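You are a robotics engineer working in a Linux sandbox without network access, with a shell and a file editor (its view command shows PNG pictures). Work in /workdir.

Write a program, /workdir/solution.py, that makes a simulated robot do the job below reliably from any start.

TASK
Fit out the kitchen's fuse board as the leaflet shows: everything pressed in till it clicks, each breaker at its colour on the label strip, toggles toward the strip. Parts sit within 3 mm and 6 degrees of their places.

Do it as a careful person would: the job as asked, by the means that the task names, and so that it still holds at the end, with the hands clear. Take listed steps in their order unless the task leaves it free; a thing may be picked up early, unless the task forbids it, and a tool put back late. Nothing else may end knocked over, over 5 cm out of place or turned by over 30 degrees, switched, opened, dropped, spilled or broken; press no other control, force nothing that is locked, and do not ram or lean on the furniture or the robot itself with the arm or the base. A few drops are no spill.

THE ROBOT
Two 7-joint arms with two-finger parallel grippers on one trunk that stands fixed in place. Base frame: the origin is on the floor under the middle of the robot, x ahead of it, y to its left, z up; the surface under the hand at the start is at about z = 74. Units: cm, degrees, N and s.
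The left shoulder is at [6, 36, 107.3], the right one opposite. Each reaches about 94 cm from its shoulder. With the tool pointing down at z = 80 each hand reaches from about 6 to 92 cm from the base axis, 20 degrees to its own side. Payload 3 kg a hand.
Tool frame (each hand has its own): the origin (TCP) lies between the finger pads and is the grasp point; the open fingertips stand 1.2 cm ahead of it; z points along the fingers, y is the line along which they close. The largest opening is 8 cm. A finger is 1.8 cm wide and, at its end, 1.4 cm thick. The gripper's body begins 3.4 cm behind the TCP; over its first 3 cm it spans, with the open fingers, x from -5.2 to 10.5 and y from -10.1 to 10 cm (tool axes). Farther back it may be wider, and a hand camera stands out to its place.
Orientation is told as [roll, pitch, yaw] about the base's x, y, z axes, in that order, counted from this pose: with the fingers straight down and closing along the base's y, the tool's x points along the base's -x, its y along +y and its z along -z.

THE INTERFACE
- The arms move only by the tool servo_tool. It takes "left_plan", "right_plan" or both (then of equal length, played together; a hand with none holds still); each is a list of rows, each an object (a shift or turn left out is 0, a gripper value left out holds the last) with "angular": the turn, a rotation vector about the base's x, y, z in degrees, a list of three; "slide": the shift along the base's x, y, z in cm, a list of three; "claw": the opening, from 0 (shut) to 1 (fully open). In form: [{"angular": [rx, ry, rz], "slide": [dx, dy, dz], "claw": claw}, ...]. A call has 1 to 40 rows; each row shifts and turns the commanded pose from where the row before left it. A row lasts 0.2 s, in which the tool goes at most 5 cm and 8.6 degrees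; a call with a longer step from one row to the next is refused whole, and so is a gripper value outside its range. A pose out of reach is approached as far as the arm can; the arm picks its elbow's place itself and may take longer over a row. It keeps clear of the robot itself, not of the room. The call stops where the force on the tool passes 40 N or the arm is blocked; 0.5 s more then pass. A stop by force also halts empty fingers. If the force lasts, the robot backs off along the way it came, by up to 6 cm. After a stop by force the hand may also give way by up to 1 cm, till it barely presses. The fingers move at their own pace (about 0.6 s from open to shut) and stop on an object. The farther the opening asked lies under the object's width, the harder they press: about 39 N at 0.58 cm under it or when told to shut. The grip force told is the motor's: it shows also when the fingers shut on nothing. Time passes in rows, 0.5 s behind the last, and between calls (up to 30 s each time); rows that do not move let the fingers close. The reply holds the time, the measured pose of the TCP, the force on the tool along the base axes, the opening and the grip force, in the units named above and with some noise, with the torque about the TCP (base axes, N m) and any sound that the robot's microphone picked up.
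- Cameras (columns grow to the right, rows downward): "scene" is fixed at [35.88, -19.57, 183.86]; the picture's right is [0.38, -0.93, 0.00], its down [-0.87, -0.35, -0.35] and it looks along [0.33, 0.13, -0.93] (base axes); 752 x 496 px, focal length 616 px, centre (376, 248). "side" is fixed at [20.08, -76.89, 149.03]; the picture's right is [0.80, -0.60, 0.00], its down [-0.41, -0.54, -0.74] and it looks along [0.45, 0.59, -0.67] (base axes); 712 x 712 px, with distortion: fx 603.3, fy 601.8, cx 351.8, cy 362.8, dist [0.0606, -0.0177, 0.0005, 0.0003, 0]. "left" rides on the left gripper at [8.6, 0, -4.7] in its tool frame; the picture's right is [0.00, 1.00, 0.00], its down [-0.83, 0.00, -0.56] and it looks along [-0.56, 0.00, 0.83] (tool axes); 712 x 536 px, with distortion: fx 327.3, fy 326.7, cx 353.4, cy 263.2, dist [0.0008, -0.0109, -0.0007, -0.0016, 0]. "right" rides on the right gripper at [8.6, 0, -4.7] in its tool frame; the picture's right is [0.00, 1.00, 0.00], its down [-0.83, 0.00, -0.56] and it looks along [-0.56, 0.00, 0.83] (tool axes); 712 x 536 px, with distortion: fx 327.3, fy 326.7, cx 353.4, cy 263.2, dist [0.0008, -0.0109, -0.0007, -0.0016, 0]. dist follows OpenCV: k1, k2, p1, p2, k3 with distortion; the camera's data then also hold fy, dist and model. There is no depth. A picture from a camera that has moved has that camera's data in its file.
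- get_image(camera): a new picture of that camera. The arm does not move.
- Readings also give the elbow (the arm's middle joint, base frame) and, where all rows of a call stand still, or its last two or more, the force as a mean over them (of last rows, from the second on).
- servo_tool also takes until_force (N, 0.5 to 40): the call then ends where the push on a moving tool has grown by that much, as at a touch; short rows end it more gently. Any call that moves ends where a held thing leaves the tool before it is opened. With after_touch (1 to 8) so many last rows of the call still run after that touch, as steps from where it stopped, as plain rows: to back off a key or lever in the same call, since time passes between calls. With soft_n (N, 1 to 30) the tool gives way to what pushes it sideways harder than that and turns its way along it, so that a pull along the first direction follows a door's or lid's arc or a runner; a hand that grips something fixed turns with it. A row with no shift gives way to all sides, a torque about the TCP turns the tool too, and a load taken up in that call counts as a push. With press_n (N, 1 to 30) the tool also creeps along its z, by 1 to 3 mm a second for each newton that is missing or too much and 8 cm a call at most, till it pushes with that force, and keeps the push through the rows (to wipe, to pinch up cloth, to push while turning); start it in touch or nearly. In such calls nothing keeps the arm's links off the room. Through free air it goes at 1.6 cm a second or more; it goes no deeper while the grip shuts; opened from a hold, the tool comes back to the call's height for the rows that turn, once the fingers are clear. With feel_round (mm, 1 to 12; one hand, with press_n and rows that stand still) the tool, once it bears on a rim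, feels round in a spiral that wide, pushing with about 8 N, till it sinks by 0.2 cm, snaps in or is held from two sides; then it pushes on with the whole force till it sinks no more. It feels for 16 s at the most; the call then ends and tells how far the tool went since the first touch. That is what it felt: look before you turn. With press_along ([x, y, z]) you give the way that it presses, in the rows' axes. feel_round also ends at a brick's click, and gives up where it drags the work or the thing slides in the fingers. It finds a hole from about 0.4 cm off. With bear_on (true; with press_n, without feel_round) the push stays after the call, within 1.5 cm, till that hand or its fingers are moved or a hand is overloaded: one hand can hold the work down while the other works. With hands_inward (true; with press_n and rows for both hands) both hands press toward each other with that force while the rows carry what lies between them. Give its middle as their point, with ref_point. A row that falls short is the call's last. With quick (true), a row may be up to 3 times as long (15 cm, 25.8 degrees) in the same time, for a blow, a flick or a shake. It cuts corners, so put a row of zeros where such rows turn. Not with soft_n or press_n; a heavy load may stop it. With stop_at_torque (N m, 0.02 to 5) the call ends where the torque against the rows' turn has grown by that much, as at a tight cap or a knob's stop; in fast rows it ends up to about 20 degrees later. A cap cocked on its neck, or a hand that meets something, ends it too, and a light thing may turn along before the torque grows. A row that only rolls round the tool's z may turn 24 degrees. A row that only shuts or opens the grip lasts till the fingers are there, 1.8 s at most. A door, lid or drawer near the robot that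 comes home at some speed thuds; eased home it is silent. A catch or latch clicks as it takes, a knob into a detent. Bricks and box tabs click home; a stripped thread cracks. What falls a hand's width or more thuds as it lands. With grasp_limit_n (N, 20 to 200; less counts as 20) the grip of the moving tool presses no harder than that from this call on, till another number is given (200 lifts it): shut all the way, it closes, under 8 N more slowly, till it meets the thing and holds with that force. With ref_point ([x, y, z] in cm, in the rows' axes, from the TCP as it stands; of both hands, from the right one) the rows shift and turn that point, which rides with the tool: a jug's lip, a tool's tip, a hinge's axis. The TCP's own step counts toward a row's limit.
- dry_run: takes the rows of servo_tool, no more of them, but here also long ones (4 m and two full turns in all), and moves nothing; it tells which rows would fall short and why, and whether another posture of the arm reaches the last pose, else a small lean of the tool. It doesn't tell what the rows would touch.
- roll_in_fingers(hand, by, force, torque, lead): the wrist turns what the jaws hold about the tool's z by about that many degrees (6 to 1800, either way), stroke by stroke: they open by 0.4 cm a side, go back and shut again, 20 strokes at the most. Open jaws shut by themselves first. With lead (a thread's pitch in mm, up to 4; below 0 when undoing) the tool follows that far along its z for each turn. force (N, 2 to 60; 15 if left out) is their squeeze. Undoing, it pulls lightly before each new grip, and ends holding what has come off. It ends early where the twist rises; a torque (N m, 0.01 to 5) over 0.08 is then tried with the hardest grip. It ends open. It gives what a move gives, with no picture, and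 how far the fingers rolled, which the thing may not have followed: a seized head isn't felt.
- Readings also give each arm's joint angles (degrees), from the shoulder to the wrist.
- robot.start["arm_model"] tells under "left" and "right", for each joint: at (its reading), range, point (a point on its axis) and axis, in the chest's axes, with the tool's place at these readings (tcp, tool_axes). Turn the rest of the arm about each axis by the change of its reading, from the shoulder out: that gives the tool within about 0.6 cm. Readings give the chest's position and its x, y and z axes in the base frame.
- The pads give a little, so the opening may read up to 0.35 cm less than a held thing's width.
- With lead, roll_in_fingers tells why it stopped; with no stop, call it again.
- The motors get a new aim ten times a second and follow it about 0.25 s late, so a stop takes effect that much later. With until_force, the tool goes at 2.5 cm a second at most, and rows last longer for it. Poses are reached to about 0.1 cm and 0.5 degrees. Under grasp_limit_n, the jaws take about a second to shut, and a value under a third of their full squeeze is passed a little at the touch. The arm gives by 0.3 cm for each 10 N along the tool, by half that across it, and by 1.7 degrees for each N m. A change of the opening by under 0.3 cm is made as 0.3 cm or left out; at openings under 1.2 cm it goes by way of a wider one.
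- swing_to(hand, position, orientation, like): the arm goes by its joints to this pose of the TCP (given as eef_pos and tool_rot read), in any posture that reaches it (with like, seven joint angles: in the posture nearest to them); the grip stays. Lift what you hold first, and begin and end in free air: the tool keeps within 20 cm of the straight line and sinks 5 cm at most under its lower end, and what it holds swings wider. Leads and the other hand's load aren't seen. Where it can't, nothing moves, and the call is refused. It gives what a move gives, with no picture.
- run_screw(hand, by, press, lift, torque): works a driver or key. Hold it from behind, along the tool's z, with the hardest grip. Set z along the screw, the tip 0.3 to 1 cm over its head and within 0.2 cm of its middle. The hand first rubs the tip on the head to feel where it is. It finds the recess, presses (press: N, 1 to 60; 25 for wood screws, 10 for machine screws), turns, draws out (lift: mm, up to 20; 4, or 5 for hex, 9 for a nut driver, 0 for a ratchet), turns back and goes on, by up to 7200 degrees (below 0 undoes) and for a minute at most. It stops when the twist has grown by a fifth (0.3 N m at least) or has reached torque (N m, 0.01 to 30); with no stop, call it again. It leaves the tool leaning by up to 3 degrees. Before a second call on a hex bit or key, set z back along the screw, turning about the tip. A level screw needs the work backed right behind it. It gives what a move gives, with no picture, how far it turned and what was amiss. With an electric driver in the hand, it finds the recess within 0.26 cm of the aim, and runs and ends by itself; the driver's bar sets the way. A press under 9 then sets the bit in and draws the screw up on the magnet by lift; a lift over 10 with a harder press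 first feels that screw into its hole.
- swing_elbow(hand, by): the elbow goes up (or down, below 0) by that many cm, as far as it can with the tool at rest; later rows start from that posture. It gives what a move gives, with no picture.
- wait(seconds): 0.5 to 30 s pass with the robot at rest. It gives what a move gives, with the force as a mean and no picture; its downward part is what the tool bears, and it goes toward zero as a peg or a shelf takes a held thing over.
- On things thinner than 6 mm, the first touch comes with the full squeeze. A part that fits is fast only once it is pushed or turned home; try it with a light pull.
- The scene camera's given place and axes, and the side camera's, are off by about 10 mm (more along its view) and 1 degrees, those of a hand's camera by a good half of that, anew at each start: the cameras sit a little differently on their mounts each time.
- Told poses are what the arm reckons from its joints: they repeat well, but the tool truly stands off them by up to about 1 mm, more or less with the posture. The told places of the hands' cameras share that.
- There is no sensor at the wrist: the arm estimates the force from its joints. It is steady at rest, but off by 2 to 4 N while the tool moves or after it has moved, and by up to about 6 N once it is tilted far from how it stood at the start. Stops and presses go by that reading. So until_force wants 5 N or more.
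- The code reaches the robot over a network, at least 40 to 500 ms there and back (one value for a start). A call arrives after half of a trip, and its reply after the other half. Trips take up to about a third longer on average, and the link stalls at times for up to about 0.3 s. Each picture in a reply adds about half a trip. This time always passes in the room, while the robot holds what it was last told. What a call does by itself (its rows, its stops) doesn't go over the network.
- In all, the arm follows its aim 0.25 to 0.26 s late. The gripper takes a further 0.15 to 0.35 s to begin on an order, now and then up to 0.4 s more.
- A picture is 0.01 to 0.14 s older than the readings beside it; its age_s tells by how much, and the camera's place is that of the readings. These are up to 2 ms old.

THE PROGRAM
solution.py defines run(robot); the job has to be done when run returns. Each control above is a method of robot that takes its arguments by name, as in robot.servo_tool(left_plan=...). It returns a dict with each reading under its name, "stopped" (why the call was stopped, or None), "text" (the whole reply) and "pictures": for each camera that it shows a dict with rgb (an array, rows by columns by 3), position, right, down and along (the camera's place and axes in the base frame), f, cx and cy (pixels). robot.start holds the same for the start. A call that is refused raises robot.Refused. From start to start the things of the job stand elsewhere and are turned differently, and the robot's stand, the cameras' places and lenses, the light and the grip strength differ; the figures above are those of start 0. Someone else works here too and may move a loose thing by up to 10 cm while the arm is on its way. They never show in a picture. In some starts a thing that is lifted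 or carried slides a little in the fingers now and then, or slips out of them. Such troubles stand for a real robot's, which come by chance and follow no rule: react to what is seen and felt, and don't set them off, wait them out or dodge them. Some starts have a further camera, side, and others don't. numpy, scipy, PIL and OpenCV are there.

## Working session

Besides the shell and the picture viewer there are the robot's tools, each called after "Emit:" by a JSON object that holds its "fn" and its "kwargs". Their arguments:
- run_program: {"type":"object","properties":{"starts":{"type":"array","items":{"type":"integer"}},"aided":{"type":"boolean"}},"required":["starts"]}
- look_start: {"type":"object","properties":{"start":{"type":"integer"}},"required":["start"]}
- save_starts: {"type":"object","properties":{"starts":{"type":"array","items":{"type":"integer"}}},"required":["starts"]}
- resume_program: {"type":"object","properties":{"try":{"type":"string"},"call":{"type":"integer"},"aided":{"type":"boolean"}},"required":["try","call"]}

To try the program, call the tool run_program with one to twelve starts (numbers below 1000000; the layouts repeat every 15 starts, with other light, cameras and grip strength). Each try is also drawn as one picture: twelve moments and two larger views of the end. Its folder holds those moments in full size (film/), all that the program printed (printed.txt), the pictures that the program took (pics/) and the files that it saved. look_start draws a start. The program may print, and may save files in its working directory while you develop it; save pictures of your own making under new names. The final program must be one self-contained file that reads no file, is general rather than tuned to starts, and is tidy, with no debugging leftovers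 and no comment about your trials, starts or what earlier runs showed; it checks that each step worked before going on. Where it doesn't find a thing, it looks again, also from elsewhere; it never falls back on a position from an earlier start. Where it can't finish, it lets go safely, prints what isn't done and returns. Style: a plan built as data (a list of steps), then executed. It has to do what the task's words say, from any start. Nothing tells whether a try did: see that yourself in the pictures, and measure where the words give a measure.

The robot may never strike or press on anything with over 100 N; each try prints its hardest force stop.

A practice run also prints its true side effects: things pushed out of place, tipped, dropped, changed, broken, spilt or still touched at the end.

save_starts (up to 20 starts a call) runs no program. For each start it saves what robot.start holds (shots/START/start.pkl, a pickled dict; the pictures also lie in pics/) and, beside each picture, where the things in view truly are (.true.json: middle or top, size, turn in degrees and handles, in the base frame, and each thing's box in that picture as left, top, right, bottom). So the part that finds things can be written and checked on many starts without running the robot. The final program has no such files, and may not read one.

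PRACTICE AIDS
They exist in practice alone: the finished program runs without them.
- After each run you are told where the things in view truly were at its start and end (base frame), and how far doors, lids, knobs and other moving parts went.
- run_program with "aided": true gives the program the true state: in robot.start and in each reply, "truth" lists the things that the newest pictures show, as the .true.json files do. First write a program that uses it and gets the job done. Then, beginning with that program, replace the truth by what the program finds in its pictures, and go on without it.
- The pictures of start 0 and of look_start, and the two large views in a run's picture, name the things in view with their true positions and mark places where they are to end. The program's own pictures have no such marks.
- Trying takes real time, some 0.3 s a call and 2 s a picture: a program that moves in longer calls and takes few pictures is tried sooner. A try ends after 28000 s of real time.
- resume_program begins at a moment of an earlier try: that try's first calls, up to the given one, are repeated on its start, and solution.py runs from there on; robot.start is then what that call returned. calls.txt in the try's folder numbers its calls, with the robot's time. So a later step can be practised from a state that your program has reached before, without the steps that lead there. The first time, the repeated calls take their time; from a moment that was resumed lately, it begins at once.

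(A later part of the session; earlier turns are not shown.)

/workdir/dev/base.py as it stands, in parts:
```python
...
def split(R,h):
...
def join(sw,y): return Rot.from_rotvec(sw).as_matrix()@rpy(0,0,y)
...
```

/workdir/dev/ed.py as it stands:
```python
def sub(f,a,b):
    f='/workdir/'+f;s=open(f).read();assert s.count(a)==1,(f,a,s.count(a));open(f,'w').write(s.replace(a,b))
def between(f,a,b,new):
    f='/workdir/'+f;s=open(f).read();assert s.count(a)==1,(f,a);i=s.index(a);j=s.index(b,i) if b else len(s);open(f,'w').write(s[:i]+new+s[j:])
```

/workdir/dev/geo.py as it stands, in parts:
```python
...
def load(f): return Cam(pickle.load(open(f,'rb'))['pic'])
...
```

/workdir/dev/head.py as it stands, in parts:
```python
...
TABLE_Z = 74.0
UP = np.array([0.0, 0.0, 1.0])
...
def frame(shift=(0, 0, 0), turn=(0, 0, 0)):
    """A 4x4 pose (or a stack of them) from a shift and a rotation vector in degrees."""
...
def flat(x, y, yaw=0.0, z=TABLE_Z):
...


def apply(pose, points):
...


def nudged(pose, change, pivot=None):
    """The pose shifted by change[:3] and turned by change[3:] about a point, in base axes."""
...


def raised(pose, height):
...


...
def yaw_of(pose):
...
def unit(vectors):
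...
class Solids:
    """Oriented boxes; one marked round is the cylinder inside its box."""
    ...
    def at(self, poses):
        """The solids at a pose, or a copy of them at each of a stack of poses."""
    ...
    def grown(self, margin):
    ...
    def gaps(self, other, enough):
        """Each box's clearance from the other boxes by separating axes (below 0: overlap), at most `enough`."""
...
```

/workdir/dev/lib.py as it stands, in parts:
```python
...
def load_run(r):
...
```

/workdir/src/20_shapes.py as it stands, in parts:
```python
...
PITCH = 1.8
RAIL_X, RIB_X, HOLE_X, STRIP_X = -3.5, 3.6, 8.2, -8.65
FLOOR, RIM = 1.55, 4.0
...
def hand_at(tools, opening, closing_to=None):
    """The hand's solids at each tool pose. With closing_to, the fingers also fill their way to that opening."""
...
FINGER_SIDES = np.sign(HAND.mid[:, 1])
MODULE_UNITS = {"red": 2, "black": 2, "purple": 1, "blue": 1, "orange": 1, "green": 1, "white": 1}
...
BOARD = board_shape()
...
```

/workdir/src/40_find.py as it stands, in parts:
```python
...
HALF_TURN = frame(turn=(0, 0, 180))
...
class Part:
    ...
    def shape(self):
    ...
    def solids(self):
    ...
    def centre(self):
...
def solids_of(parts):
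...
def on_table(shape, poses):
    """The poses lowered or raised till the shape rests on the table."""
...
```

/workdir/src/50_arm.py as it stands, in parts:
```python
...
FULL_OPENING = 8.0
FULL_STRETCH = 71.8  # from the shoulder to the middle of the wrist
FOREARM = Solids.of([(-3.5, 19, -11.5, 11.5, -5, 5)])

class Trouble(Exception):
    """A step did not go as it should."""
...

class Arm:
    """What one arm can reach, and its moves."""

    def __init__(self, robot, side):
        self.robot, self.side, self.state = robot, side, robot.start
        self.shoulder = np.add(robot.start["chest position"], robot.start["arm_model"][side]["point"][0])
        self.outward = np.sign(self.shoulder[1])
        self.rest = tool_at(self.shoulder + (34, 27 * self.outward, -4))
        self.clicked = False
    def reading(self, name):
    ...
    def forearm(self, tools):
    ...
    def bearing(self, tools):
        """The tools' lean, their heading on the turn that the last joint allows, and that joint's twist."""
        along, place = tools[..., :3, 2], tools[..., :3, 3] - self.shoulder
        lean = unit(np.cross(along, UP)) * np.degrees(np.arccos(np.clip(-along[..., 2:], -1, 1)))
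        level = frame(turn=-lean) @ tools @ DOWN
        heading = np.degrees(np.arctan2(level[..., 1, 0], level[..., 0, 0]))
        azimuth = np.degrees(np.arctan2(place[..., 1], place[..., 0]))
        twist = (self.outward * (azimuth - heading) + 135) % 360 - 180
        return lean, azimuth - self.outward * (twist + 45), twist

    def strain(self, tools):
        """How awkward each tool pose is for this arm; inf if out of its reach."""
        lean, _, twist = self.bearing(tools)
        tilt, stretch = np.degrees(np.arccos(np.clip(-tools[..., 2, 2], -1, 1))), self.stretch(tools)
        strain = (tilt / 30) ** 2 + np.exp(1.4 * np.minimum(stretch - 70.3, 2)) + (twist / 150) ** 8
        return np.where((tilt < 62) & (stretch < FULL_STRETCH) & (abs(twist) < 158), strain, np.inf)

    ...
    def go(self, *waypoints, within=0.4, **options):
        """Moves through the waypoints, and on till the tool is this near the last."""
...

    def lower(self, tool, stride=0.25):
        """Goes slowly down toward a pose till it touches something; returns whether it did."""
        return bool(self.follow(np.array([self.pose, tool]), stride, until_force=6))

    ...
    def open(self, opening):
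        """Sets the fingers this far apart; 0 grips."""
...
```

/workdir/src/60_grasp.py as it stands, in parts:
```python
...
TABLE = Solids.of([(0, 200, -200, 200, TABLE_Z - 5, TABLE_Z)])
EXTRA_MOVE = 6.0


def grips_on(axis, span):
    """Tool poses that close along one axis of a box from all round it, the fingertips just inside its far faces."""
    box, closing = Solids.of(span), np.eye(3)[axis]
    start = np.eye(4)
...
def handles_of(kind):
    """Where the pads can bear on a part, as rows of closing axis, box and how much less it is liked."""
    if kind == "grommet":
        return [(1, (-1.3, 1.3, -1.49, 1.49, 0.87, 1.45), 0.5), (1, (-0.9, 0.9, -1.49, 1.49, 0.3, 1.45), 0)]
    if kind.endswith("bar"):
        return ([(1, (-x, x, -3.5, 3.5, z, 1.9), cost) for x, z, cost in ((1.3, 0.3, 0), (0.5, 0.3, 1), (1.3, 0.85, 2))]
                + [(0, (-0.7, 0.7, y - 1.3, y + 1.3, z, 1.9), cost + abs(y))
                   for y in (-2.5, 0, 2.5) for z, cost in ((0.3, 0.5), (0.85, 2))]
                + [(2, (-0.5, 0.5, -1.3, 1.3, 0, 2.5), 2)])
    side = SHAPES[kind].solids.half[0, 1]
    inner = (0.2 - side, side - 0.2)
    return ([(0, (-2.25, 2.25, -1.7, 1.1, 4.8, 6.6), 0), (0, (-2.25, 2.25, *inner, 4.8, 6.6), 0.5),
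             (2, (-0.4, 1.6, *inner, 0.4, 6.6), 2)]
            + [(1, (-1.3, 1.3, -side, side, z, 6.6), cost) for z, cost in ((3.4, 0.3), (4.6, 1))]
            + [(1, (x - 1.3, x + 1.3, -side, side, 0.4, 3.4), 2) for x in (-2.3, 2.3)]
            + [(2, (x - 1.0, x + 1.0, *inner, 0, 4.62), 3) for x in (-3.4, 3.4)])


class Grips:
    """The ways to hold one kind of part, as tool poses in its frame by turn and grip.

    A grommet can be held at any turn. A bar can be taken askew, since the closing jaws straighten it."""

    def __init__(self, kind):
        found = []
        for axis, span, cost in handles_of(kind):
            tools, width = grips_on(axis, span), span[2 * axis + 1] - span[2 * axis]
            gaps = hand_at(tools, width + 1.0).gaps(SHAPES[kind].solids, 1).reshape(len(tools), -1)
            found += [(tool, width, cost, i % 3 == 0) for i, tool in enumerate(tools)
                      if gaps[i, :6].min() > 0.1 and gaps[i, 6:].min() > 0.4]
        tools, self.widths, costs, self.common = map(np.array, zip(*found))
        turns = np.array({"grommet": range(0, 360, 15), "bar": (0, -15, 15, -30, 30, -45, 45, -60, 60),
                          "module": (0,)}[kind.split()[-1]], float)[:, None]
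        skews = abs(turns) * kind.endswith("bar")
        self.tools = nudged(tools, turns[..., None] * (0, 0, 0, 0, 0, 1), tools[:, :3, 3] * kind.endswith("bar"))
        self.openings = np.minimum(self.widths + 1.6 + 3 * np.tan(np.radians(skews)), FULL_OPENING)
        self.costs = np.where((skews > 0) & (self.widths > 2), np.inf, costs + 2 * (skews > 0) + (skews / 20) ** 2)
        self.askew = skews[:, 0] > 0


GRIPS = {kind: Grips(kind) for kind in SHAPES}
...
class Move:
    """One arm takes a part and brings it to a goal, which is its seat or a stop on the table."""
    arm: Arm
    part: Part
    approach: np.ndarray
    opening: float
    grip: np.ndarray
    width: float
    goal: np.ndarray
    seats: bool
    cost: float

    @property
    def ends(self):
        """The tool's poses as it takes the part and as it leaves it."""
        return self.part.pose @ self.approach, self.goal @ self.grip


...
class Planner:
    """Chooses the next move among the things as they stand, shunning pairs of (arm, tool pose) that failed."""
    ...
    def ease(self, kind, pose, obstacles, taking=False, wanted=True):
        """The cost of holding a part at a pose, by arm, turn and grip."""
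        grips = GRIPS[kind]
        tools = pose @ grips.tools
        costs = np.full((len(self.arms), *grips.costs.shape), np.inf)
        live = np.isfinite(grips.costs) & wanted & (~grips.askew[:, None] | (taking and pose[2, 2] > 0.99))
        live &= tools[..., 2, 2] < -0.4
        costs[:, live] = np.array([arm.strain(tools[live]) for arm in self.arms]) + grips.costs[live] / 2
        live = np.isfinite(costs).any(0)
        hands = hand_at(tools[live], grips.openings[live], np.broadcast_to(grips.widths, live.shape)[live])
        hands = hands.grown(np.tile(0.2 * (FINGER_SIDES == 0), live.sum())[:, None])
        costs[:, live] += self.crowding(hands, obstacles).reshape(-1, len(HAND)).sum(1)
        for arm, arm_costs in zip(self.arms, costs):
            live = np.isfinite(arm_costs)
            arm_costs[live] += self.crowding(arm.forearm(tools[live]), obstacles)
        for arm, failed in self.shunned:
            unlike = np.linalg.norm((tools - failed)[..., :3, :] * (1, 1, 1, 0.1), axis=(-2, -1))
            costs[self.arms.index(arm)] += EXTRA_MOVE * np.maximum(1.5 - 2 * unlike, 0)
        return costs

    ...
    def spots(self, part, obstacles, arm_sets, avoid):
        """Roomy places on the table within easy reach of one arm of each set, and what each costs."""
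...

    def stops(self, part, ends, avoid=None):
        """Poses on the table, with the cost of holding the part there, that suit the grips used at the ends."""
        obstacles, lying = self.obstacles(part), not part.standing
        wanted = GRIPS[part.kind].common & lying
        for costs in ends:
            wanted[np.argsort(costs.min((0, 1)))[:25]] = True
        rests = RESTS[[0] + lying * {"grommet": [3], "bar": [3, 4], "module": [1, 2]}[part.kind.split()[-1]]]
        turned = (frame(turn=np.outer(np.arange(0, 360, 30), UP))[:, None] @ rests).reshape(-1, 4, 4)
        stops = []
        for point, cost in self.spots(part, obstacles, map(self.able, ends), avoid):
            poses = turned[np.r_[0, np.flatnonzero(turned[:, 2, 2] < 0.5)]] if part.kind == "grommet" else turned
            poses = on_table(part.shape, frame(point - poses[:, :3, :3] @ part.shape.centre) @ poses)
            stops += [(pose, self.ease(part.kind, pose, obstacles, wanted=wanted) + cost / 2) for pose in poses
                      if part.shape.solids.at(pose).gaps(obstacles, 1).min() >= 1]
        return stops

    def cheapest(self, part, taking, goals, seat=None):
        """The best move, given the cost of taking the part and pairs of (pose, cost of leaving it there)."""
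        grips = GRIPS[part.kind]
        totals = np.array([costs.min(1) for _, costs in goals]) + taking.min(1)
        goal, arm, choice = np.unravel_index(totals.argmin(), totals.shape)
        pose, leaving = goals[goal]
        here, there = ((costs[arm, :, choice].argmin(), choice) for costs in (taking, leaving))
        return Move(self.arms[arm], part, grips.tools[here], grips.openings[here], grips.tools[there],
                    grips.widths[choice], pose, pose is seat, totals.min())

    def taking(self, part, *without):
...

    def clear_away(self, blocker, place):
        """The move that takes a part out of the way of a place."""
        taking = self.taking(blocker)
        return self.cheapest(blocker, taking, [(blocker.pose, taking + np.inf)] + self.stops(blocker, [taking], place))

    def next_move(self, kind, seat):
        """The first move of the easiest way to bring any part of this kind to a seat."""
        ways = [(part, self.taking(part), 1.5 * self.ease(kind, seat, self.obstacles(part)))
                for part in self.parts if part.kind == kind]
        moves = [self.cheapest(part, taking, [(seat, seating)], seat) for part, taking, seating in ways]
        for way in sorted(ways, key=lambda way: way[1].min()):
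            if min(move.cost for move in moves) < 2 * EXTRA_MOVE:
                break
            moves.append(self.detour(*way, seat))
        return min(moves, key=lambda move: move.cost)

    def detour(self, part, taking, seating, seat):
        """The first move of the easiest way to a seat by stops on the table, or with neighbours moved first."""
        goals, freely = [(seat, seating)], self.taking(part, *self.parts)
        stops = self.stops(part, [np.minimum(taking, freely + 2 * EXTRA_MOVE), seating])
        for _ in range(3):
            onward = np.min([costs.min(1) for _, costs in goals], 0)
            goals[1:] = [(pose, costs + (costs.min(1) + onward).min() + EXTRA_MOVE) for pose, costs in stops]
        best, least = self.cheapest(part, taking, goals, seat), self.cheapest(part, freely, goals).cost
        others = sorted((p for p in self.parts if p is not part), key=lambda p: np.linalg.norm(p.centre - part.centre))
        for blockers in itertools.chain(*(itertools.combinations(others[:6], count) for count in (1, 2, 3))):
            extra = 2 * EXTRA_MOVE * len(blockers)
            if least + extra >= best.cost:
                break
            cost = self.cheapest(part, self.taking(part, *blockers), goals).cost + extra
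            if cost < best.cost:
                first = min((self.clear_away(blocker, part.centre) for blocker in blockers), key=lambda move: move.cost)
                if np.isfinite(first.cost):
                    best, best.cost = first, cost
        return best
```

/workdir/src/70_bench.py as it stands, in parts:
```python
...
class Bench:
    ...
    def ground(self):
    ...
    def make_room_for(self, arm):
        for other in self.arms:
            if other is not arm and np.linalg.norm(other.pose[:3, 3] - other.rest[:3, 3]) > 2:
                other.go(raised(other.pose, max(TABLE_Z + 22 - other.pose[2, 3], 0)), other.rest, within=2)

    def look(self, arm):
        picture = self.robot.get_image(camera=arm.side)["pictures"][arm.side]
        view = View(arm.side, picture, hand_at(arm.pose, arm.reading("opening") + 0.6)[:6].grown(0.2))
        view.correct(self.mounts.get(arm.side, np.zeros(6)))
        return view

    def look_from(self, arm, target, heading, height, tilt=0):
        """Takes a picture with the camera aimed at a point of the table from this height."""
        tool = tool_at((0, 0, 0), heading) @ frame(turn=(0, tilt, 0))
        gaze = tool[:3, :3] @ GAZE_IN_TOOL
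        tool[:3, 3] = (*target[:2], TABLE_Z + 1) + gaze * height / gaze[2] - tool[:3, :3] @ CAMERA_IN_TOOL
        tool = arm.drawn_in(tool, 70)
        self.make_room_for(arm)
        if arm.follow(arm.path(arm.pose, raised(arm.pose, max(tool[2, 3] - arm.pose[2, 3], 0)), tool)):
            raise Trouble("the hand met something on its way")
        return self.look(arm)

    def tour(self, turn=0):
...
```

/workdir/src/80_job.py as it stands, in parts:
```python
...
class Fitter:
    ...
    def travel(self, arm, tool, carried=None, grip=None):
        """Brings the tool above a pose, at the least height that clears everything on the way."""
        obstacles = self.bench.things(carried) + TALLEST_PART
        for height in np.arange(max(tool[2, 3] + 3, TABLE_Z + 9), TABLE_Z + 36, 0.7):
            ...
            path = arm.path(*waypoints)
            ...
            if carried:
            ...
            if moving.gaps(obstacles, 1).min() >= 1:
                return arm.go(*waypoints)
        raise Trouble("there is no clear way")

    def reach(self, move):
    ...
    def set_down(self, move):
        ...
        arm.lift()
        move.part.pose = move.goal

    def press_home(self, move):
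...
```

View /workdir/v/a.png

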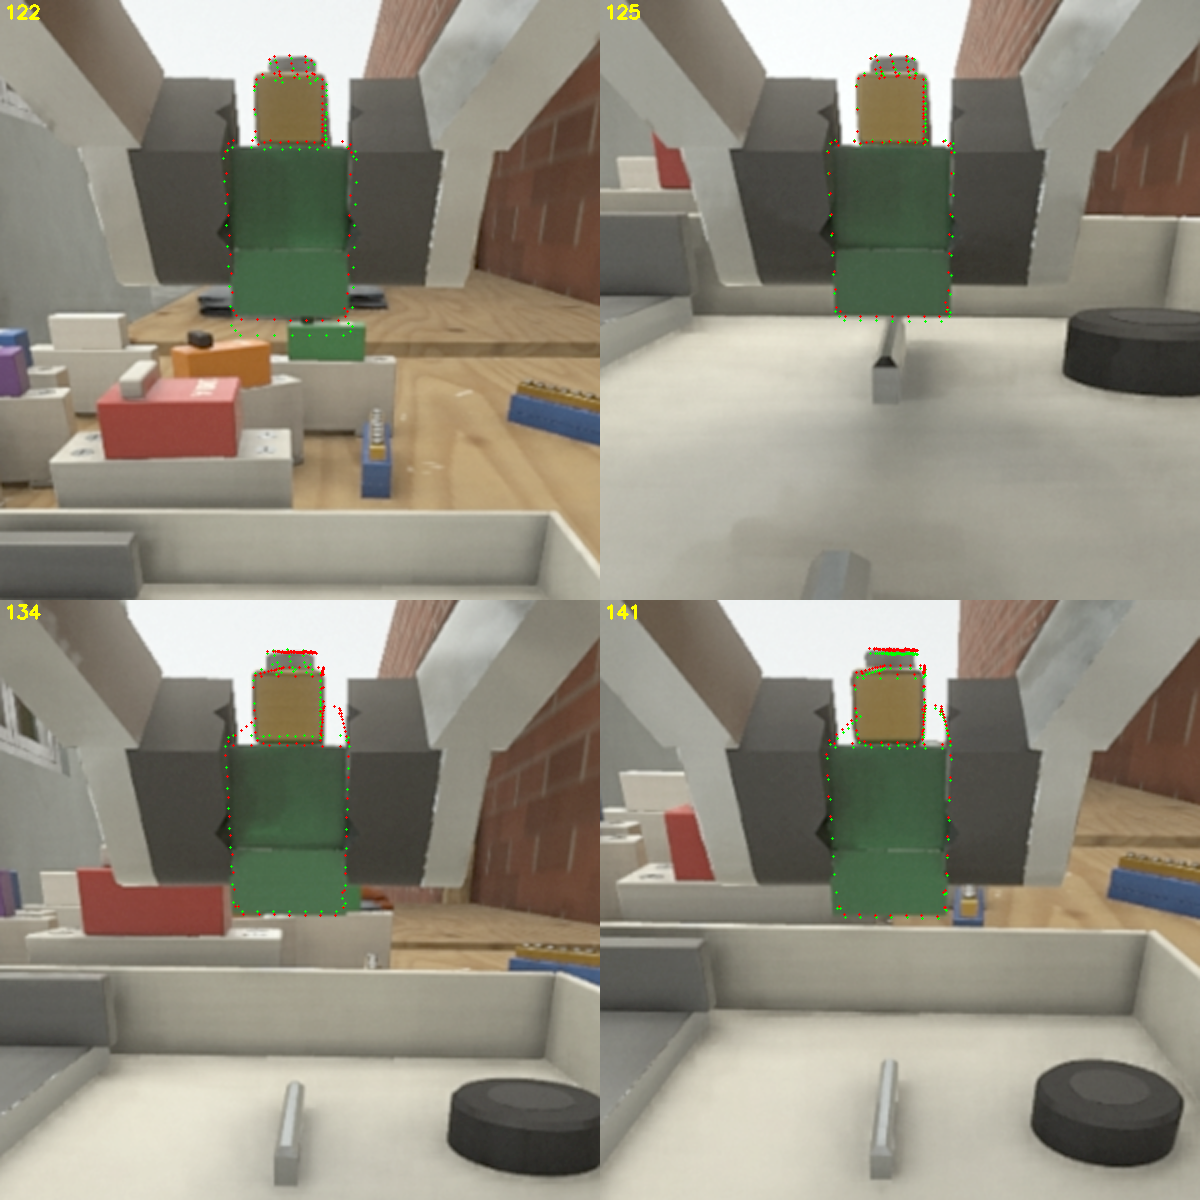

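```bash
cd /workdir; cat > /tmp/e.py <<'E'
exec(open('/workdir/dev/ed.py').read())
f='src/60_grasp.py'
sub(f,"for y in (-2.5, 0, 2.5) for z, cost","for y in (-2.5, -1.2, 0, 1.2, 2.5) for z, cost")
between(f,"            found += [(tool","GRIPS = ",
'''            found += [(tool, width, cost) for tool, gap in zip(tools, gaps) if gap[:6].min() > 0.1 and gap[6:].min() > 0.4]
        tools, self.widths, costs = map(np.array, zip(*found))
        turns = np.array({"grommet": range(0, 360, 15), "bar": (0, -15, 15, -30, 30, -45, 45),
                          "module": (0,)}[kind.split()[-1]], float)[:, None]
        skews, off_centre = abs(turns) * kind.endswith("bar"), np.hypot(*tools[:, :2, 3].T)
        self.tools = nudged(tools, turns[..., None] * (0, 0, 0, 0, 0, 1), tools[:, :3, 3] * kind.endswith("bar"))
        self.openings = np.minimum(self.widths + 1.6 + 3 * np.tan(np.radians(skews)), FULL_OPENING)
        self.askew = skews[:, 0] > 0
        self.costs = np.where(skews > np.select([self.widths > 2, off_centre > 1.8], [0, 30], 45), np.inf,
                              costs + 3 * (skews > 0) + (skews / 12) ** 2)
        # Pressing home wants a push through the part's middle, and the camera above the part.
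        slant = tilt_of(tools) - (20 if kind == "grommet" else 10)
        self.pressing = 10 * np.maximum(off_centre - 1, 0) + (np.maximum(slant, 0) / 4) ** 2


''')
sub(f,"        live &= tools[..., 2, 2] < -0.4\n","        live &= (tools[..., 2, 2] < -0.4) & (abs(tools[..., 2, 1]) < 0.7)\n")
between(f,"    def stops(","    def cheapest",
'''    def stops(self, part, ends, avoid=None):
        """Poses on the table that suit the grips used at the ends, with the costs of leaving and of retaking there."""
        obstacles, lying = self.obstacles(part), not part.standing
        wanted = np.full(len(GRIPS[part.kind].widths), lying)
        for costs in ends:
            wanted[np.argsort(costs.min((0, 1)))[:25]] = True
        sides, leans = TURNING_OVER[part.kind.split()[-1]] if lying else ((), ())
        stops = []
        for point, cost in self.spots(part, obstacles, map(self.able, ends), avoid):
            for yaw in range(0, 360, 30 if lying or part.kind != "grommet" else 360):
                poses = flat(0, 0, yaw) @ frame(turn=[(0, 0, 0), *leans, *sides])
                poses = on_table(part.shape, frame(point - poses[:, :3, :3] @ part.shape.centre) @ poses)
                if part.shape.solids.at(poses).gaps(obstacles, 1).min() >= 1:
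                    costs = [self.ease(part.kind, pose, obstacles, wanted=wanted) + cost / 2 for pose in poses]
                    stops += [(pose, leaving + 2 * (0 < i <= len(leans)), leaving if i > len(leans) else costs[0])
                              for i, (pose, leaving) in enumerate(zip(poses, costs))]
        return stops

''')
sub(f,"""        return self.cheapest(blocker, taking, [(blocker.pose, taking + np.inf)] + self.stops(blocker, [taking], place))
""","""        goals = [(pose, leaving) for pose, leaving, _ in self.stops(blocker, [taking], place)]
        return self.cheapest(blocker, taking, [(blocker.pose, taking + np.inf), *goals])
""")
sub(f,"1.5 * self.ease(kind, seat, self.obstacles(part)))","1.5 * self.ease(kind, seat, self.obstacles(part)) + GRIPS[kind].pressing)")
sub(f,"goals[1:] = [(pose, costs + (costs.min(1) + onward).min() + EXTRA_MOVE) for pose, costs in stops]",
"goals[1:] = [(pose, leaving + (retaking.min(1) + onward).min() + EXTRA_MOVE) for pose, leaving, retaking in stops]")
sub(f,"EXTRA_MOVE = 6.0\n",'''EXTRA_MOVE = 6.0
# For a part that has fallen over: the sides it can be laid on, and the leans from which it tips upright by itself.
TURNING_OVER = {"grommet": ([(0, 90, 0)], [(0, 20, 0)]),
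                "bar": ([(0, 90, 0), (0, -90, 0)], [(0, 15, 0), (0, -15, 0)]),
                "module": ([(90, 0, 0), (-90, 0, 0)], [])}
''')
f='src/50_arm.py'
sub(f,"class Arm:",'''def tilt_of(tools):
    return np.degrees(np.arccos(np.clip(-tools[..., 2, 2], -1, 1)))


class Arm:''')
sub(f,"unit(np.cross(along, UP)) * np.degrees(np.arccos(np.clip(-along[..., 2:], -1, 1)))","unit(np.cross(along, UP)) * tilt_of(tools)[..., None]")
sub(f,"""        lean, _, twist = self.bearing(tools)
        tilt, stretch = np.degrees(np.arccos(np.clip(-tools[..., 2, 2], -1, 1))), self.stretch(tools)
""","""        tilt, stretch, twist = tilt_of(tools), self.stretch(tools), self.bearing(tools)[2]
""")
sub(f,"    def lower(self",'''    def raise_elbow(self):
        """Takes back the sideways drift of the elbow that long moves leave."""
        if abs(self.reading("joint angles")[2]) > 15:
            with suppress(self.robot.Refused):
                self.state = self.robot.swing_elbow(hand=self.side, by=20)

    def retire(self):
        """Goes out of the way, and into a plain posture."""
        if np.linalg.norm(self.pose[:3, 3] - self.rest[:3, 3]) > 2:
            self.go(raised(self.pose, max(TABLE_Z + 22 - self.pose[2, 3], 0)), self.rest, within=2)
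        if abs(self.reading("joint angles")[2]) > 35:
            with suppress(self.robot.Refused):
                self.state = self.robot.swing_to(hand=self.side, position=self.rest[:3, 3].tolist(),
                                                 orientation=[0, 0, 0], like=RESTING_JOINTS)

    def lower(self''')
sub(f,"FOREARM = ","RESTING_JOINTS = [-38, -17, 0, 143, 0, 54, -38]\nFOREARM = ")
f='src/70_bench.py'
between(f,"            if other is not arm and","    def look(self",'''            if other is not arm:
                other.retire()

''')
sub(f,"""            raise Trouble("the hand met something on its way")
""","""            raise Trouble("the hand met something on its way")
        arm.raise_elbow()
""")
f='src/80_job.py'
sub(f,"                return arm.go(*waypoints)\n","                arm.go(*waypoints)\n                return arm.raise_elbow()\n")
sub(f,"        move.part.pose = move.goal\n","        move.part.pose = flat(*move.goal[:2, 3], yaw_of(move.goal)) if move.goal[2, 2] > 0.9 else move.goal\n")
E
python3 /tmp/e.py
cat > dev/t_plan.py <<'E'
exec(open('/workdir/dev/lib.py').read())
F=pickle.load(open('/workdir/dev/found.pk','rb'));C=pickle.load(open('/workdir/dev/cal.pk','rb'))
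st=load_run('016_start44')[1][0][3];F[44]=(st['loose'],{**st['leaflet'],'half':st['leaflet']['half']-.5},st['table']);C[44]=(st['board'],)
class Rb: start=pickle.load(open('/workdir/shots/0/start.pkl','rb'))
arms=[Arm(Rb,'right'),Arm(Rb,'left')]
ORDER='red black purple blue orange green white black purple purple orange green white'.split()
def steps():
    o=[('grommet',frame((HOLE_X,y,.8))) for y in (10,0,-10)]+[(c+' bar',frame((RIB_X,y,FLOOR))) for c,y in (('green',10),('blue',0),('blue',-10))]
    y=14.4
    for c in ORDER:
        w=MODULE_UNITS[c]*PITCH;o.append((c+' module',frame((RAIL_X,y-w/2,1.75))));y-=w
    return o
def desc(m,k):
    T0,T1=m.ends
    tl=lambda T:'%d/%d/%.1f'%(round(np.linalg.norm(m.arm.bearing(T)[0])),m.arm.bearing(T)[1],m.arm.stretch(T))
    return '  %s: %s %s(%.0f,%.0f) w%.1f/%.1f o%.1f %s -> %s %s c%.1f'%(k,m.arm.side[0],m.part.kind*(m.part.kind!=k),*m.part.pose[:2,3],m.width,m.opening,np.hypot(*m.grip[:2,3]),tl(T0),'seat' if m.seats else '%s up%.0f'%(m.goal[:2,3].round(),np.degrees(np.arccos(min(1,m.goal[2,2])))),tl(T1),m.cost)
def planner(s,parts,fitted):
    P,leaf,table=F[s];bs=BOARD.solids.at(C[s][0])
    return Planner(arms,table,TABLE+bs[:1],bs[1:]+Solids(**leaf).grown(.5)+solids_of(fitted),parts,[])
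def solve_step(s,parts,fitted,k,seat,out,lim):
    for it in range(8):
        m=planner(s,parts,fitted).next_move(k,seat)
        if m.cost>lim or m.part.kind!=k or m.opening>m.width+1.7: out.append(desc(m,k))
        if not np.isfinite(m.cost): parts.remove(m.part);return 99
        m.part.pose=flat(*m.goal[:2,3],yaw_of(m.goal)) if m.goal[2,2]>.9 and not m.seats else m.goal
        if m.seats: parts.remove(m.part);fitted.append(m.part);return it+1
    return 98
if __name__=='__main__' and 'NOMAIN' not in globals():
  for s in map(int,sys.argv[1:]):
    t=time.time();parts=[Part(k,p@HALF_TURN if abs(yaw_of(p))>90 else p) for k,p in F[s][0]];fitted=[];out=[]
    n=sum(solve_step(s,parts,fitted,k,C[s][0]@seat,out,21) for k,seat in steps())
    print(s,'moves',n,'t %.1f'%(time.time()-t));print('\n'.join(out),flush=True)
E
export OMP_NUM_THREADS=1; (python3 dev/t_plan.py 44 30 31 32 33 34 35 36 > /tmp/a.txt 2>&1 & python3 dev/t_plan.py 37 38 39 40 41 42 43 > /tmp/b.txt 2>&1; wait); cat /tmp/a.txt /tmp/b.txt | grep .
```

```text
44 moves 122 t 6.8
  green bar: r (94,-37) w7.0/8.0 o0.0 105/-31/95.2 -> seat 0/180/86.6 cinf
  blue bar: l (84,5) w1.4/4.7 o0.0 25/-224/69.9 -> [ 60. -13.] up0 25/-180/60.1 c21.4
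30 moves 27 t 8.4
  blue bar: l orange module(76,11) w4.5/6.1 o0.3 0/-61/66.1 -> [77. 29.] up0 0/-60/63.6 c29.9
31 moves 25 t 7.3
32 moves 27 t 9.7
  green bar: r (91,-40) w1.4/4.7 o2.6 30/35/70.1 -> [ 75. -68.] up0 30/30/62.1 c19.4
  blue bar: l orange module(74,14) w4.5/6.1 o0.3 0/-53/63.3 -> [75. 33.] up0 0/-60/60.3 c25.1
  blue bar: l (94,22) w1.4/4.7 o2.6 35/-203/70.7 -> [ 60. -17.] up0 35/-180/59.5 c26.3
33 moves 26 t 7.8
34 moves 27 t 8.5
  green bar: r (88,-40) w1.4/4.7 o0.0 20/138/70.1 -> [ 74. -67.] up0 20/90/65.2 c14.8
  blue bar: l (82,9) w1.4/6.0 o0.0 5/-211/71.2 -> [59. -9.] up0 5/0/63.3 c26.4
35 moves 28 t 10.2
  green bar: r (89,-33) w1.4/6.0 o0.0 20/148/70.3 -> [ 71. -65.] up0 20/59/64.7 c22.5
  blue bar: l orange module(79,14) w4.5/6.1 o0.3 0/-80/67.7 -> [82. 37.] up0 0/-90/67.5 c43.7
  blue bar: l (91,11) w1.4/6.0 o1.3 35/-204/71.4 -> [ 59. -14.] up0 35/-180/58.1 c31.7
36 moves 26 t 8.7
  green bar: r black module(79,-40) w4.5/6.1 o0.3 0/109/64.6 -> [ 76. -66.] up0 0/-30/67.4 c22.5
  green bar: r (87,-42) w1.4/4.7 o0.0 15/50/71.0 -> seat 15/89/68.4 c11.5
37 moves 25 t 7.2
  blue bar: l (87,9) w1.4/4.7 o1.1 30/-209/70.6 -> [60. -9.] up0 30/-180/57.1 c23.5
38 moves 26 t 9.1
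  green bar: r (86,-47) w1.4/4.7 o0.0 10/136/70.5 -> seat 10/90/71.3 c16.4
  blue bar: l red module(75,3) w4.5/6.1 o0.3 0/-85/68.0 -> [79. 27.] up0 0/-89/65.1 c34.3
  blue bar: l (82,7) w1.4/6.0 o0.0 10/-213/70.5 -> [ 60. -14.] up0 10/-90/67.5 c22.3
39 moves 27 t 18.7
  grommet: l green module(73,18) w4.5/6.1 o0.3 0/-73/61.3 -> [79. 30.] up0 0/-90/64.9 c26.2
  grommet: l red module(73,5) w4.5/6.1 o0.3 0/-112/65.3 -> [73. 39.] up0 0/-30/59.0 c14.2
  blue bar: l (86,6) w1.4/6.0 o0.0 25/-18/70.6 -> [72.  6.] up0 25/0/58.1 c24.6
40 moves 26 t 20.7
  green bar: r (84,-38) w1.4/3.8 o0.0 10/47/68.5 -> seat 10/89/68.9 c5.9
  blue bar: l green module(75,17) w4.5/6.1 o0.3 0/-97/62.8 -> [81. 28.] up0 0/-90/66.4 c26.7
  blue bar: l red module(76,2) w4.5/6.1 o0.3 5/-90/68.7 -> [67. 33.] up0 5/-60/52.0 c14.7
41 moves 25 t 7.2
  blue bar: l red module(79,6) w4.5/6.1 o0.3 10/-75/68.5 -> [82. 30.] up0 10/0/64.8 c35.5
  blue bar: l (86,6) w1.4/6.0 o0.1 30/-51/70.7 -> [ 60. -12.] up0 30/-30/56.9 c23.5
42 moves 25 t 7.5
  green bar: r (87,-39) w1.4/6.0 o1.2 10/37/70.2 -> seat 10/90/68.5 c15.7
  blue bar: l (84,7) w1.4/4.7 o1.2 25/-222/69.7 -> [ 59. -13.] up0 25/-180/61.0 c21.4
43 moves 23 t 5.1
  blue bar: l (90,16) w7.0/8.0 o0.0 25/-193/71.7 -> [59. -6.] up0 25/-180/55.3 c21.4
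```

```bash
cd /workdir; cat > dev/t_x.py <<'E'
NOMAIN=1
exec(open('/workdir/dev/t_plan.py').read())
parts=[Part(k,p) for k,p in F[44][0]];p=[q for q in parts if q.kind=='green bar'][0];print(p.pose[:3,3],yaw_of(p.pose))
g=GRIPS[p.kind];T=p.pose@g.tools;a=arms[0];st=a.stretch(T);tw=a.bearing(T)[2];pl=planner(44,parts,[])
ok=np.isfinite(g.costs)&(tilt_of(T)<62)
idx=np.argwhere(ok);idx=idx[np.argsort(st[ok])];n=0
for i,j in idx:
    h=hand_at(T[i,j][None],g.openings[i,j],g.widths[j]);h=h.grown(0.2*(FINGER_SIDES==0)[:,None]);fa=a.forearm(T[i,j][None])
    if h.gaps(pl.ground,1).min()<.08: continue
    print(i,'w%.1f tilt %.0f st %.1f twist %.0f'%(g.widths[j],tilt_of(T[i,j]),st[i,j],tw[i,j]),g.tools[i,j,:3,3].round(1),'hand/fixed %.1f fore/fixed %.1f hand/all %.1f fore/all %.1f'%(h.gaps(pl.fixed,3).min(),fa.gaps(pl.fixed,3).min(),h.gaps(pl.obstacles(p),3).min(),fa.gaps(pl.obstacles(p),3).min()));n+=1
    if n>14: break
E
python3 dev/t_x.py; grep -h "green earth" -A12 shots/44/pics/000_scene.true.json | tr -d ' \n' | cut -c1-200
```

```text
[ 93.657 -37.151  74.   ] -15.948645565168501
0 w7.0 tilt 40 st 70.2 twist 120 [-1.   0.   1.8] hand/fixed -1.3 fore/fixed 1.3 hand/all -1.3 fore/all 0.3
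0 w7.0 tilt 50 st 70.3 twist 120 [-0.2  0.   2.3] hand/fixed -1.4 fore/fixed -2.8 hand/all -1.4 fore/all -2.8
0 w7.0 tilt 45 st 70.4 twist 120 [-0.2  0.   2.3] hand/fixed -0.9 fore/fixed -0.3 hand/all -0.9 fore/all -0.5
5 w1.4 tilt 55 st 70.5 twist 166 [ 0.  -1.4  2.3] hand/fixed -1.6 fore/fixed 3.0 hand/all -1.6 fore/all -2.0
0 w7.0 tilt 45 st 70.6 twist 120 [-0.2  0.   1.8] hand/fixed -1.3 fore/fixed -0.9 hand/all -1.3 fore/all -0.9
5 w1.4 tilt 50 st 70.6 twist 166 [ 0.  -1.4  2.3] hand/fixed -1.2 fore/fixed 3.0 hand/all -1.2 fore/all -2.2
0 w7.0 tilt 35 st 70.7 twist 120 [-0.9  0.   1.8] hand/fixed -0.8 fore/fixed 3.0 hand/all -0.8 fore/all 1.4
5 w1.4 tilt 55 st 70.7 twist 165 [ 0.  -0.2  2.3] hand/fixed -1.9 fore/fixed 3.0 hand/all -1.9 fore/all -2.3
0 w7.0 tilt 40 st 70.8 twist 120 [-0.2  0.   2.3] hand/fixed -0.8 fore/fixed 2.0 hand/all -0.8 fore/all 0.4
5 w1.4 tilt 50 st 70.8 twist 166 [ 0.  -1.4  1.8] hand/fixed -1.6 fore/fixed 3.0 hand/all -1.6 fore/all -2.3
5 w1.4 tilt 50 st 70.9 twist 165 [ 0.  -0.2  2.3] hand/fixed -1.5 fore/fixed 3.0 hand/all -1.5 fore/all -2.5
5 w1.4 tilt 45 st 70.9 twist 166 [ 0.  -1.4  2.3] hand/fixed -1.0 fore/fixed 3.0 hand/all -1.0 fore/all -2.1
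0 w7.0 tilt 40 st 70.9 twist 120 [-0.2  0.   1.8] hand/fixed -0.8 fore/fixed 1.5 hand/all -0.8 fore/all -0.2
5 w1.4 tilt 50 st 71.0 twist 165 [ 0.  -0.2  1.8] hand/fixed -2.0 fore/fixed 3.0 hand/all -2.0 fore/all -2.7
5 w1.4 tilt 45 st 71.1 twist 166 [ 0.  -1.4  1.8] hand/fixed -1.4 fore/fixed 3.0 hand/all -1.4 fore/all -2.6
{"time_s":0.0,"things":[{"name":"cablegrommet","centre":[77.6,29.3,74.8],"size":[3.0,3.0,1.7],"yaw":-119.0,"tilt":0,"foot_top_z":[74.0,75.7],"box":[571,303,589,321]},{"name":"cablegrommet","centre":[7
```

```bash
cd /workdir; cat > /tmp/e.py <<'E'
exec(open('/workdir/dev/ed.py').read())
f='src/60_grasp.py'
sub(f,"        tools, self.widths, costs = map",'''        found += [(frame(turn=(0, 0, turn)) @ tool, 7.05, cost + 6) for tool, width, cost in found
                  if kind.endswith("bar") and width > 6 for turn in (-15, 15)]
        tools, self.widths, costs = map''')
sub(f,"A bar can be taken askew, since the closing jaws straighten it.","A bar can be taken by opposite corners, or askew across\n    its sides, since the closing jaws then straighten it.")
sub(f,"""        slant = tilt_of(tools) - (20 if kind == "grommet" else 10)
        self.pressing = 10 * np.maximum(off_centre - 1, 0) + (np.maximum(slant, 0) / 4) ** 2
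""","""        slant, by_corners = tilt_of(tools) - (20 if kind == "grommet" else 10), abs(tools[:, :3, 1]).max(1) < 0.99
        self.pressing = 10 * np.maximum(off_centre - 1, 0) + (np.maximum(slant, 0) / 4) ** 2 + 40 * by_corners
""")
sub(f,"    part: Part\n    approach","    part: Part\n    choice: int\n    approach")
sub(f,"Move(self.arms[arm], part, grips.tools[here]","Move(self.arms[arm], part, choice, grips.tools[here]")
between(f,"    def clear_away","    def next_move",'''    def put_aside(self, part, taking, avoid=None):
        """The move that brings a part to a roomy place on the table, away from a point if one is given."""
        goals = [(pose, leaving) for pose, leaving, _ in self.stops(part, [taking], avoid)]
        return self.cheapest(part, taking, [(part.pose, taking + 100), *goals])

    def refuge(self, move):
        """The tool's pose for putting down a part that is held and cannot go on."""
        holding = np.full((len(self.arms), *GRIPS[move.part.kind].costs.shape), np.inf)
        holding[self.arms.index(move.arm), 0, move.choice] = 0
        return self.put_aside(move.part, holding).ends[1]

''')
sub(f,"""                first = min((self.clear_away(blocker, part.centre) for blocker in blockers), key=lambda move: move.cost)
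                if np.isfinite(first.cost):""","""                first = min((self.put_aside(blocker, self.taking(blocker), part.centre) for blocker in blockers),
                            key=lambda move: move.cost)
                if first.cost < 100:""")
E
python3 /tmp/e.py
cat > dev/t_drop.py <<'E'
NOMAIN=1
exec(open('/workdir/dev/t_plan.py').read())
for seed in range(int(sys.argv[1]),int(sys.argv[2])):
    rng=np.random.default_rng(seed);s=int(rng.integers(30,45));B=C[s][0];S=steps();n=int(rng.choice([0,1,2,3,4,5,3,4,5]+list(range(6,19,2))))
    parts=[Part(k,p@HALF_TURN if abs(yaw_of(p))>90 else p) for k,p in F[s][0]];fitted=[]
    for k,seat in S[:n+1]:
        p=min((p for p in parts if p.kind==k),key=lambda p:np.linalg.norm(p.centre-B[:3,3]))
        if len(fitted)<n: parts.remove(p);p.pose=B@seat;fitted.append(p)
    pl=planner(s,parts,fitted);o=p.centre.copy();g=(B@seat)[:3,3]
    turns={'grommet':[(0,180,0),(0,180,0),(0,90,0),(0,53,0),(0,0,0)],'bar':[(0,90,0),(0,-90,0),(0,90,0),(0,180,0)],'module':[(90,0,0),(-90,0,0),(90,0,0),(0,90,0),(0,180,0)]}[k.split()[-1]]
    t_=turns[rng.integers(len(turns))]
    for _ in range(500):
        c=o+(g-o)*rng.uniform(0,1.1)+rng.normal(size=3)*3;T=on_table(p.shape,(flat(*c[:2],rng.uniform(0,360))@frame(turn=t_))[None])[0]
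        l=apply(np.linalg.inv(B),apply(T,p.shape.centre));tray=abs(l[0])<11 and abs(l[1])<17
        if tray: T=raised(T,FLOOR)
        if p.shape.solids.at(T).gaps(pl.obstacles(p)+pl.ground[1:],1).min()>-.01: break
    p.pose=T;out=[];t=time.time();parts[:]=[q for q in parts if q is p or q.kind!=k]
    r=solve_step(s,parts,fitted,k,B@seat,out,-1)
    print(seed,s,k,t_,'tray'*int(tray),l[:2].round(),'moves',r,'t%.0f'%(time.time()-t),flush=True)
    if r>4: print('\n'.join(out[:4]))
E
export OMP_NUM_THREADS=1; python3 dev/t_plan.py 44;  (timeout 550 python3 dev/t_drop.py 0 14 > /tmp/a.txt 2>&1 & timeout 550 python3 dev/t_drop.py 14 28 > /tmp/b.txt 2>&1; wait); cat /tmp/a.txt /tmp/b.txt | grep .
```

```text
44 moves 219 t 16.2
  green bar: r (94,-37) w7.0/8.0 o0.0 105/-31/95.2 -> seat 0/180/86.6 cinf
  blue bar: r (84,5) w7.0/8.0 o0.0 180/50/96.0 -> seat 0/180/84.1 cinf
0 42 purple module (90, 0, 0)  [-16. -27.] moves 3 t6
1 37 blue bar (0, 180, 0)  [ 8. 21.] moves 99 t15
  blue bar: r (83,4) w7.0/8.0 o0.0 0/48/79.3 -> seat 0/179/82.6 cinf
2 42 blue bar (0, 90, 0)  [10. 22.] moves 99 t24
  blue bar: r (85,4) w7.0/8.0 o0.0 90/54/72.6 -> seat 0/180/84.1 cinf
3 42 grommet (0, 180, 0) tray [ 7. -6.] moves 99 t35
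  grommet: r (82,-23) w3.0/4.6 o0.0 0/22/68.8 -> seat 0/180/88.3 cinf
4 40 white module (0, 180, 0)  [ -1. -22.] moves 99 t3
  white module: r (74,-40) w4.5/6.1 o0.4 95/18/90.6 -> seat 85/-90/66.1 cinf
5 40 white module (90, 0, 0)  [ -5. -23.] moves 3 t7
6 36 blue bar (0, 90, 0)  [16. 30.] moves 4 t79
7 44 purple module (0, 90, 0)  [-21. -30.] moves 2 t3
8 40 blue bar (0, 90, 0)  [14. 29.] moves 99 t19
  blue bar: r (89,11) w7.0/8.0 o0.0 90/92/85.3 -> seat 0/179/82.6 cinf
9 36 purple module (0, 180, 0)  [-8. 35.] moves 99 t3
  purple module: r (67,18) w4.5/6.1 o0.4 95/203/65.3 -> seat 85/-90/69.2 cinf
10 41 white module (-90, 0, 0)  [-9. 26.] moves 2 t3
11 32 grommet (0, 53, 0) tray [5. 6.] moves 2 t33
12 39 blue bar (0, 180, 0)  [12. 23.] moves 99 t14
  blue bar: r (87,6) w7.0/8.0 o0.0 0/241/82.8 -> seat 0/180/84.1 cinf
13 43 purple module (0, 180, 0)  [-16. -30.] moves 99 t3
  purple module: r (59,-37) w4.5/6.1 o0.4 95/22/75.7 -> seat 85/-89/74.4 cinf
14 32 purple module (0, 90, 0)  [-14. -17.] moves 2 t3
15 43 orange module (0, 90, 0)  [ 6. 25.] moves 99 t3
  orange module: r (78,20) w4.5/6.1 o0.4 90/-37/113.4 -> seat 85/-89/79.9 cinf
16 38 red module (0, 180, 0)  [ 3. 25.] moves 99 t2
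  red module: r (78,8) w4.5/6.1 o0.2 120/44/108.3 -> seat 60/-89/75.4 cinf
17 41 purple module (90, 0, 0)  [-14.  36.] moves 3 t6
18 43 green bar (0, 90, 0)  [ 13. -24.] moves 4 t80
19 38 green bar (0, -90, 0) tray [  7. -15.] moves 99 t25
  green bar: r (82,-33) w7.0/8.0 o0.0 90/-78/79.3 -> seat 0/180/86.5 cinf
20 43 blue bar (0, -90, 0)  [14. 21.] moves 99 t22
  blue bar: r (90,14) w7.0/8.0 o0.0 90/35/120.0 -> seat 0/180/86.6 cinf
21 34 white module (-90, 0, 0)  [  0. -31.] moves 3 t6
22 41 blue bar (0, 90, 0)  [ 7. 38.] moves 4 t51
23 30 orange module (90, 0, 0)  [ 5. 27.] moves 3 t5
24 35 blue bar (0, 180, 0)  [ 5. 37.] moves 99 t12
  blue bar: r (80,20) w7.0/8.0 o0.0 0/147/84.1 -> seat 0/179/82.6 cinf
25 37 grommet (0, 0, 0)  [  6. -19.] moves 1 t0
26 42 blue bar (0, 90, 0)  [13. 25.] moves 6 t83
  blue bar: l green module(76,19) w4.5/6.1 o0.3 0/-96/64.0 -> [79. 27.] up0 0/-90/65.1 c67.6
  blue bar: l orange module(79,14) w4.5/6.1 o0.3 0/-89/67.6 -> [79. 36.] up0 0/-90/64.5 c55.6
  blue bar: l (88,9) w2.5/4.1 o1.0 30/-41/70.9 -> [ 59. -12.] up90 30/0/59.5 c43.6
  blue bar: r (59,-12) w2.5/4.1 o0.7 0/0/50.5 -> [ 63. -63.] up90 0/-30/55.6 c24.4
27 30 orange module (-90, 0, 0)  [-3. 31.] moves 3 t5
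```

```bash
cd /workdir; cat > dev/t_x.py <<'E'
NOMAIN=1
exec(open('/workdir/dev/t_plan.py').read())
def why(pl,p,N=8):
    g=GRIPS[p.kind];T=p.pose@g.tools;print(p.kind,p.centre,yaw_of(p.pose))
    for a in arms:
        st=a.stretch(T);tw=a.bearing(T)[2]
        ok=np.isfinite(g.costs)&np.isfinite(a.strain(T))&(~g.askew[:,None]|(p.pose[2,2]>.99))&(abs(T[...,2,1])<.7)
        if not ok.any(): continue
        idx=np.argwhere(ok);h=hand_at(T[ok],g.openings[ok],np.broadcast_to(g.widths,ok.shape)[ok]);h=h.grown(np.tile(0.2*(FINGER_SIDES==0),ok.sum())[:,None]);fa=a.forearm(T[ok])
        G=lambda o:np.c_[h.gaps(o,3).reshape(ok.sum(),-1),fa.gaps(o,3)]
        gr,fx,al=G(pl.ground),G(pl.fixed),G(solids_of(q for q in pl.parts if q is not p))
        good=np.flatnonzero(gr.min(1)>=.08);print(a.side,ok.sum(),len(good))
        for k in good[np.argsort(-(np.minimum(fx.min(1),.5)+.1*np.minimum(al.min(1),.5))[good])][:N]:
            i,j=idx[k];print('  ',i,'w%.2f tilt %.0f st %.1f twist %.0f'%(g.widths[j],tilt_of(T[i,j]),st[i,j],tw[i,j]),g.tools[i,j,:3,3].round(1),'fixed %.1f (box %d) loose %.1f (box %d)'%(fx[k].min(),fx[k].argmin(),al[k].min(),al[k].argmin()))
if 'NOX' not in globals():
    parts=[Part(k,p) for k,p in F[44][0]];pl=planner(44,parts,[])
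    why(pl,[q for q in parts if q.kind=='green bar'][0])
    for q in parts:
        if q.kind=='blue bar': print(q.centre,pl.taking(q).min(),pl.taking(q,*parts).min())
E
python3 dev/t_x.py
```

```text
green bar [ 93.657 -37.151  75.25 ] -15.948645565168501
right 133 29
   0 w7.05 tilt 40 st 70.0 twist 135 [-0.9 -0.2  1.8] fixed 0.1 (box 7) loose -0.4 (box 10)
   0 w7.05 tilt 35 st 70.4 twist 135 [-0.9 -0.2  1.8] fixed -0.1 (box 7) loose 0.7 (box 10)
   0 w7.05 tilt 45 st 70.3 twist 135 [-0.2 -0.   2.3] fixed 0.0 (box 7) loose -1.0 (box 10)
   0 w7.05 tilt 45 st 70.5 twist 135 [-0.2 -0.   1.8] fixed 0.0 (box 7) loose -1.2 (box 10)
   0 w7.05 tilt 40 st 70.6 twist 135 [-0.2 -0.   2.3] fixed -0.1 (box 7) loose -0.5 (box 10)
   0 w7.05 tilt 30 st 71.1 twist 135 [-0.8 -0.2  1.8] fixed -0.3 (box 7) loose 2.4 (box 10)
   0 w7.05 tilt 35 st 71.2 twist 135 [-0.1 -0.   1.8] fixed -0.3 (box 7) loose 0.7 (box 10)
   0 w7.05 tilt 40 st 70.7 twist 135 [-0.2 -0.   1.8] fixed -0.1 (box 7) loose -1.0 (box 10)
[84.486  5.325 75.25 ] 8.684862441675469 3.4995188678971934
[80.768 18.352 75.304] 1.892164850160753 0.04634866840874617
```

```bash
cd /workdir; cat > dev/t_y.py <<'E'
NOX=1
exec(open('/workdir/dev/t_x.py').read())
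parts=[Part(k,p) for k,p in F[44][0] if k!='grommet' and k!='green bar'];parts=[p for p in parts if p.kind!='blue bar' or p.centre[1]<10];pl=planner(44,parts,[])
p=[q for q in parts if q.kind=='blue bar'][0];seat=C[44][0]@steps()[5][1]
print(desc(pl.next_move(p.kind,seat),p.kind));why(pl,p,3)
parts=[Part(k,p) for k,p in F[44][0]];fitted=[];out=[]
for k,seat in steps()[:6]: solve_step(44,parts,fitted,k,C[44][0]@seat,out,0)
print('\n'.join(out))
E
python3 dev/t_y.py
```

```text
  blue bar: l (84,5) w1.4/4.7 o0.0 25/-224/69.9 -> [ 60. -13.] up0 25/-180/60.1 c21.0
blue bar [84.486  5.325 75.25 ] 15.984678541180154
right 82 3
   0 w7.05 tilt 40 st 71.6 twist 138 [-0.2 -0.   2.3] fixed -1.0 (box 3) loose -1.1 (box 7)
   0 w7.05 tilt 45 st 71.3 twist 138 [-0.2 -0.   2.3] fixed -1.1 (box 8) loose -1.8 (box 7)
   0 w7.05 tilt 40 st 71.7 twist 138 [-0.2 -0.   1.8] fixed -1.3 (box 6) loose -1.4 (box 7)
left 486 139
   6 w1.40 tilt 15 st 71.0 twist 143 [0.  1.2 2.2] fixed 0.7 (box 6) loose 1.3 (box 8)
   4 w1.40 tilt 20 st 70.9 twist 158 [0.  0.  2.3] fixed 0.5 (box 6) loose 1.6 (box 7)
   6 w1.40 tilt 15 st 71.7 twist 143 [0.  0.  2.2] fixed 0.5 (box 5) loose 1.5 (box 8)
  grommet: r (78,-60) w3.0/4.6 o0.0 20/56/66.4 -> seat 20/0/69.0 c2.2
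  grommet: r (73,-54) w3.0/4.6 o0.1 30/-63/69.1 -> seat 30/180/64.0 c10.8
  grommet: l (78,29) w3.0/4.6 o0.0 0/-105/64.1 -> [ 60. -13.] up0 0/0/65.1 c10.9
  grommet: r (60,-13) w3.0/4.6 o0.0 5/30/48.9 -> seat 5/0/68.1 c1.0
  green bar: r (94,-37) w7.0/8.0 o0.0 105/-31/95.2 -> seat 0/180/86.6 cinf
  blue bar: r (84,5) w7.0/8.0 o0.0 180/50/96.0 -> seat 0/180/84.1 cinf
  blue bar: l (81,18) w7.0/8.0 o0.0 5/-187/70.4 -> [ 60. -13.] up0 5/-180/66.3 c13.7
  blue bar: r (60,-13) w1.4/3.0 o0.0 0/90/50.6 -> seat 0/90/65.2 c2.1
```

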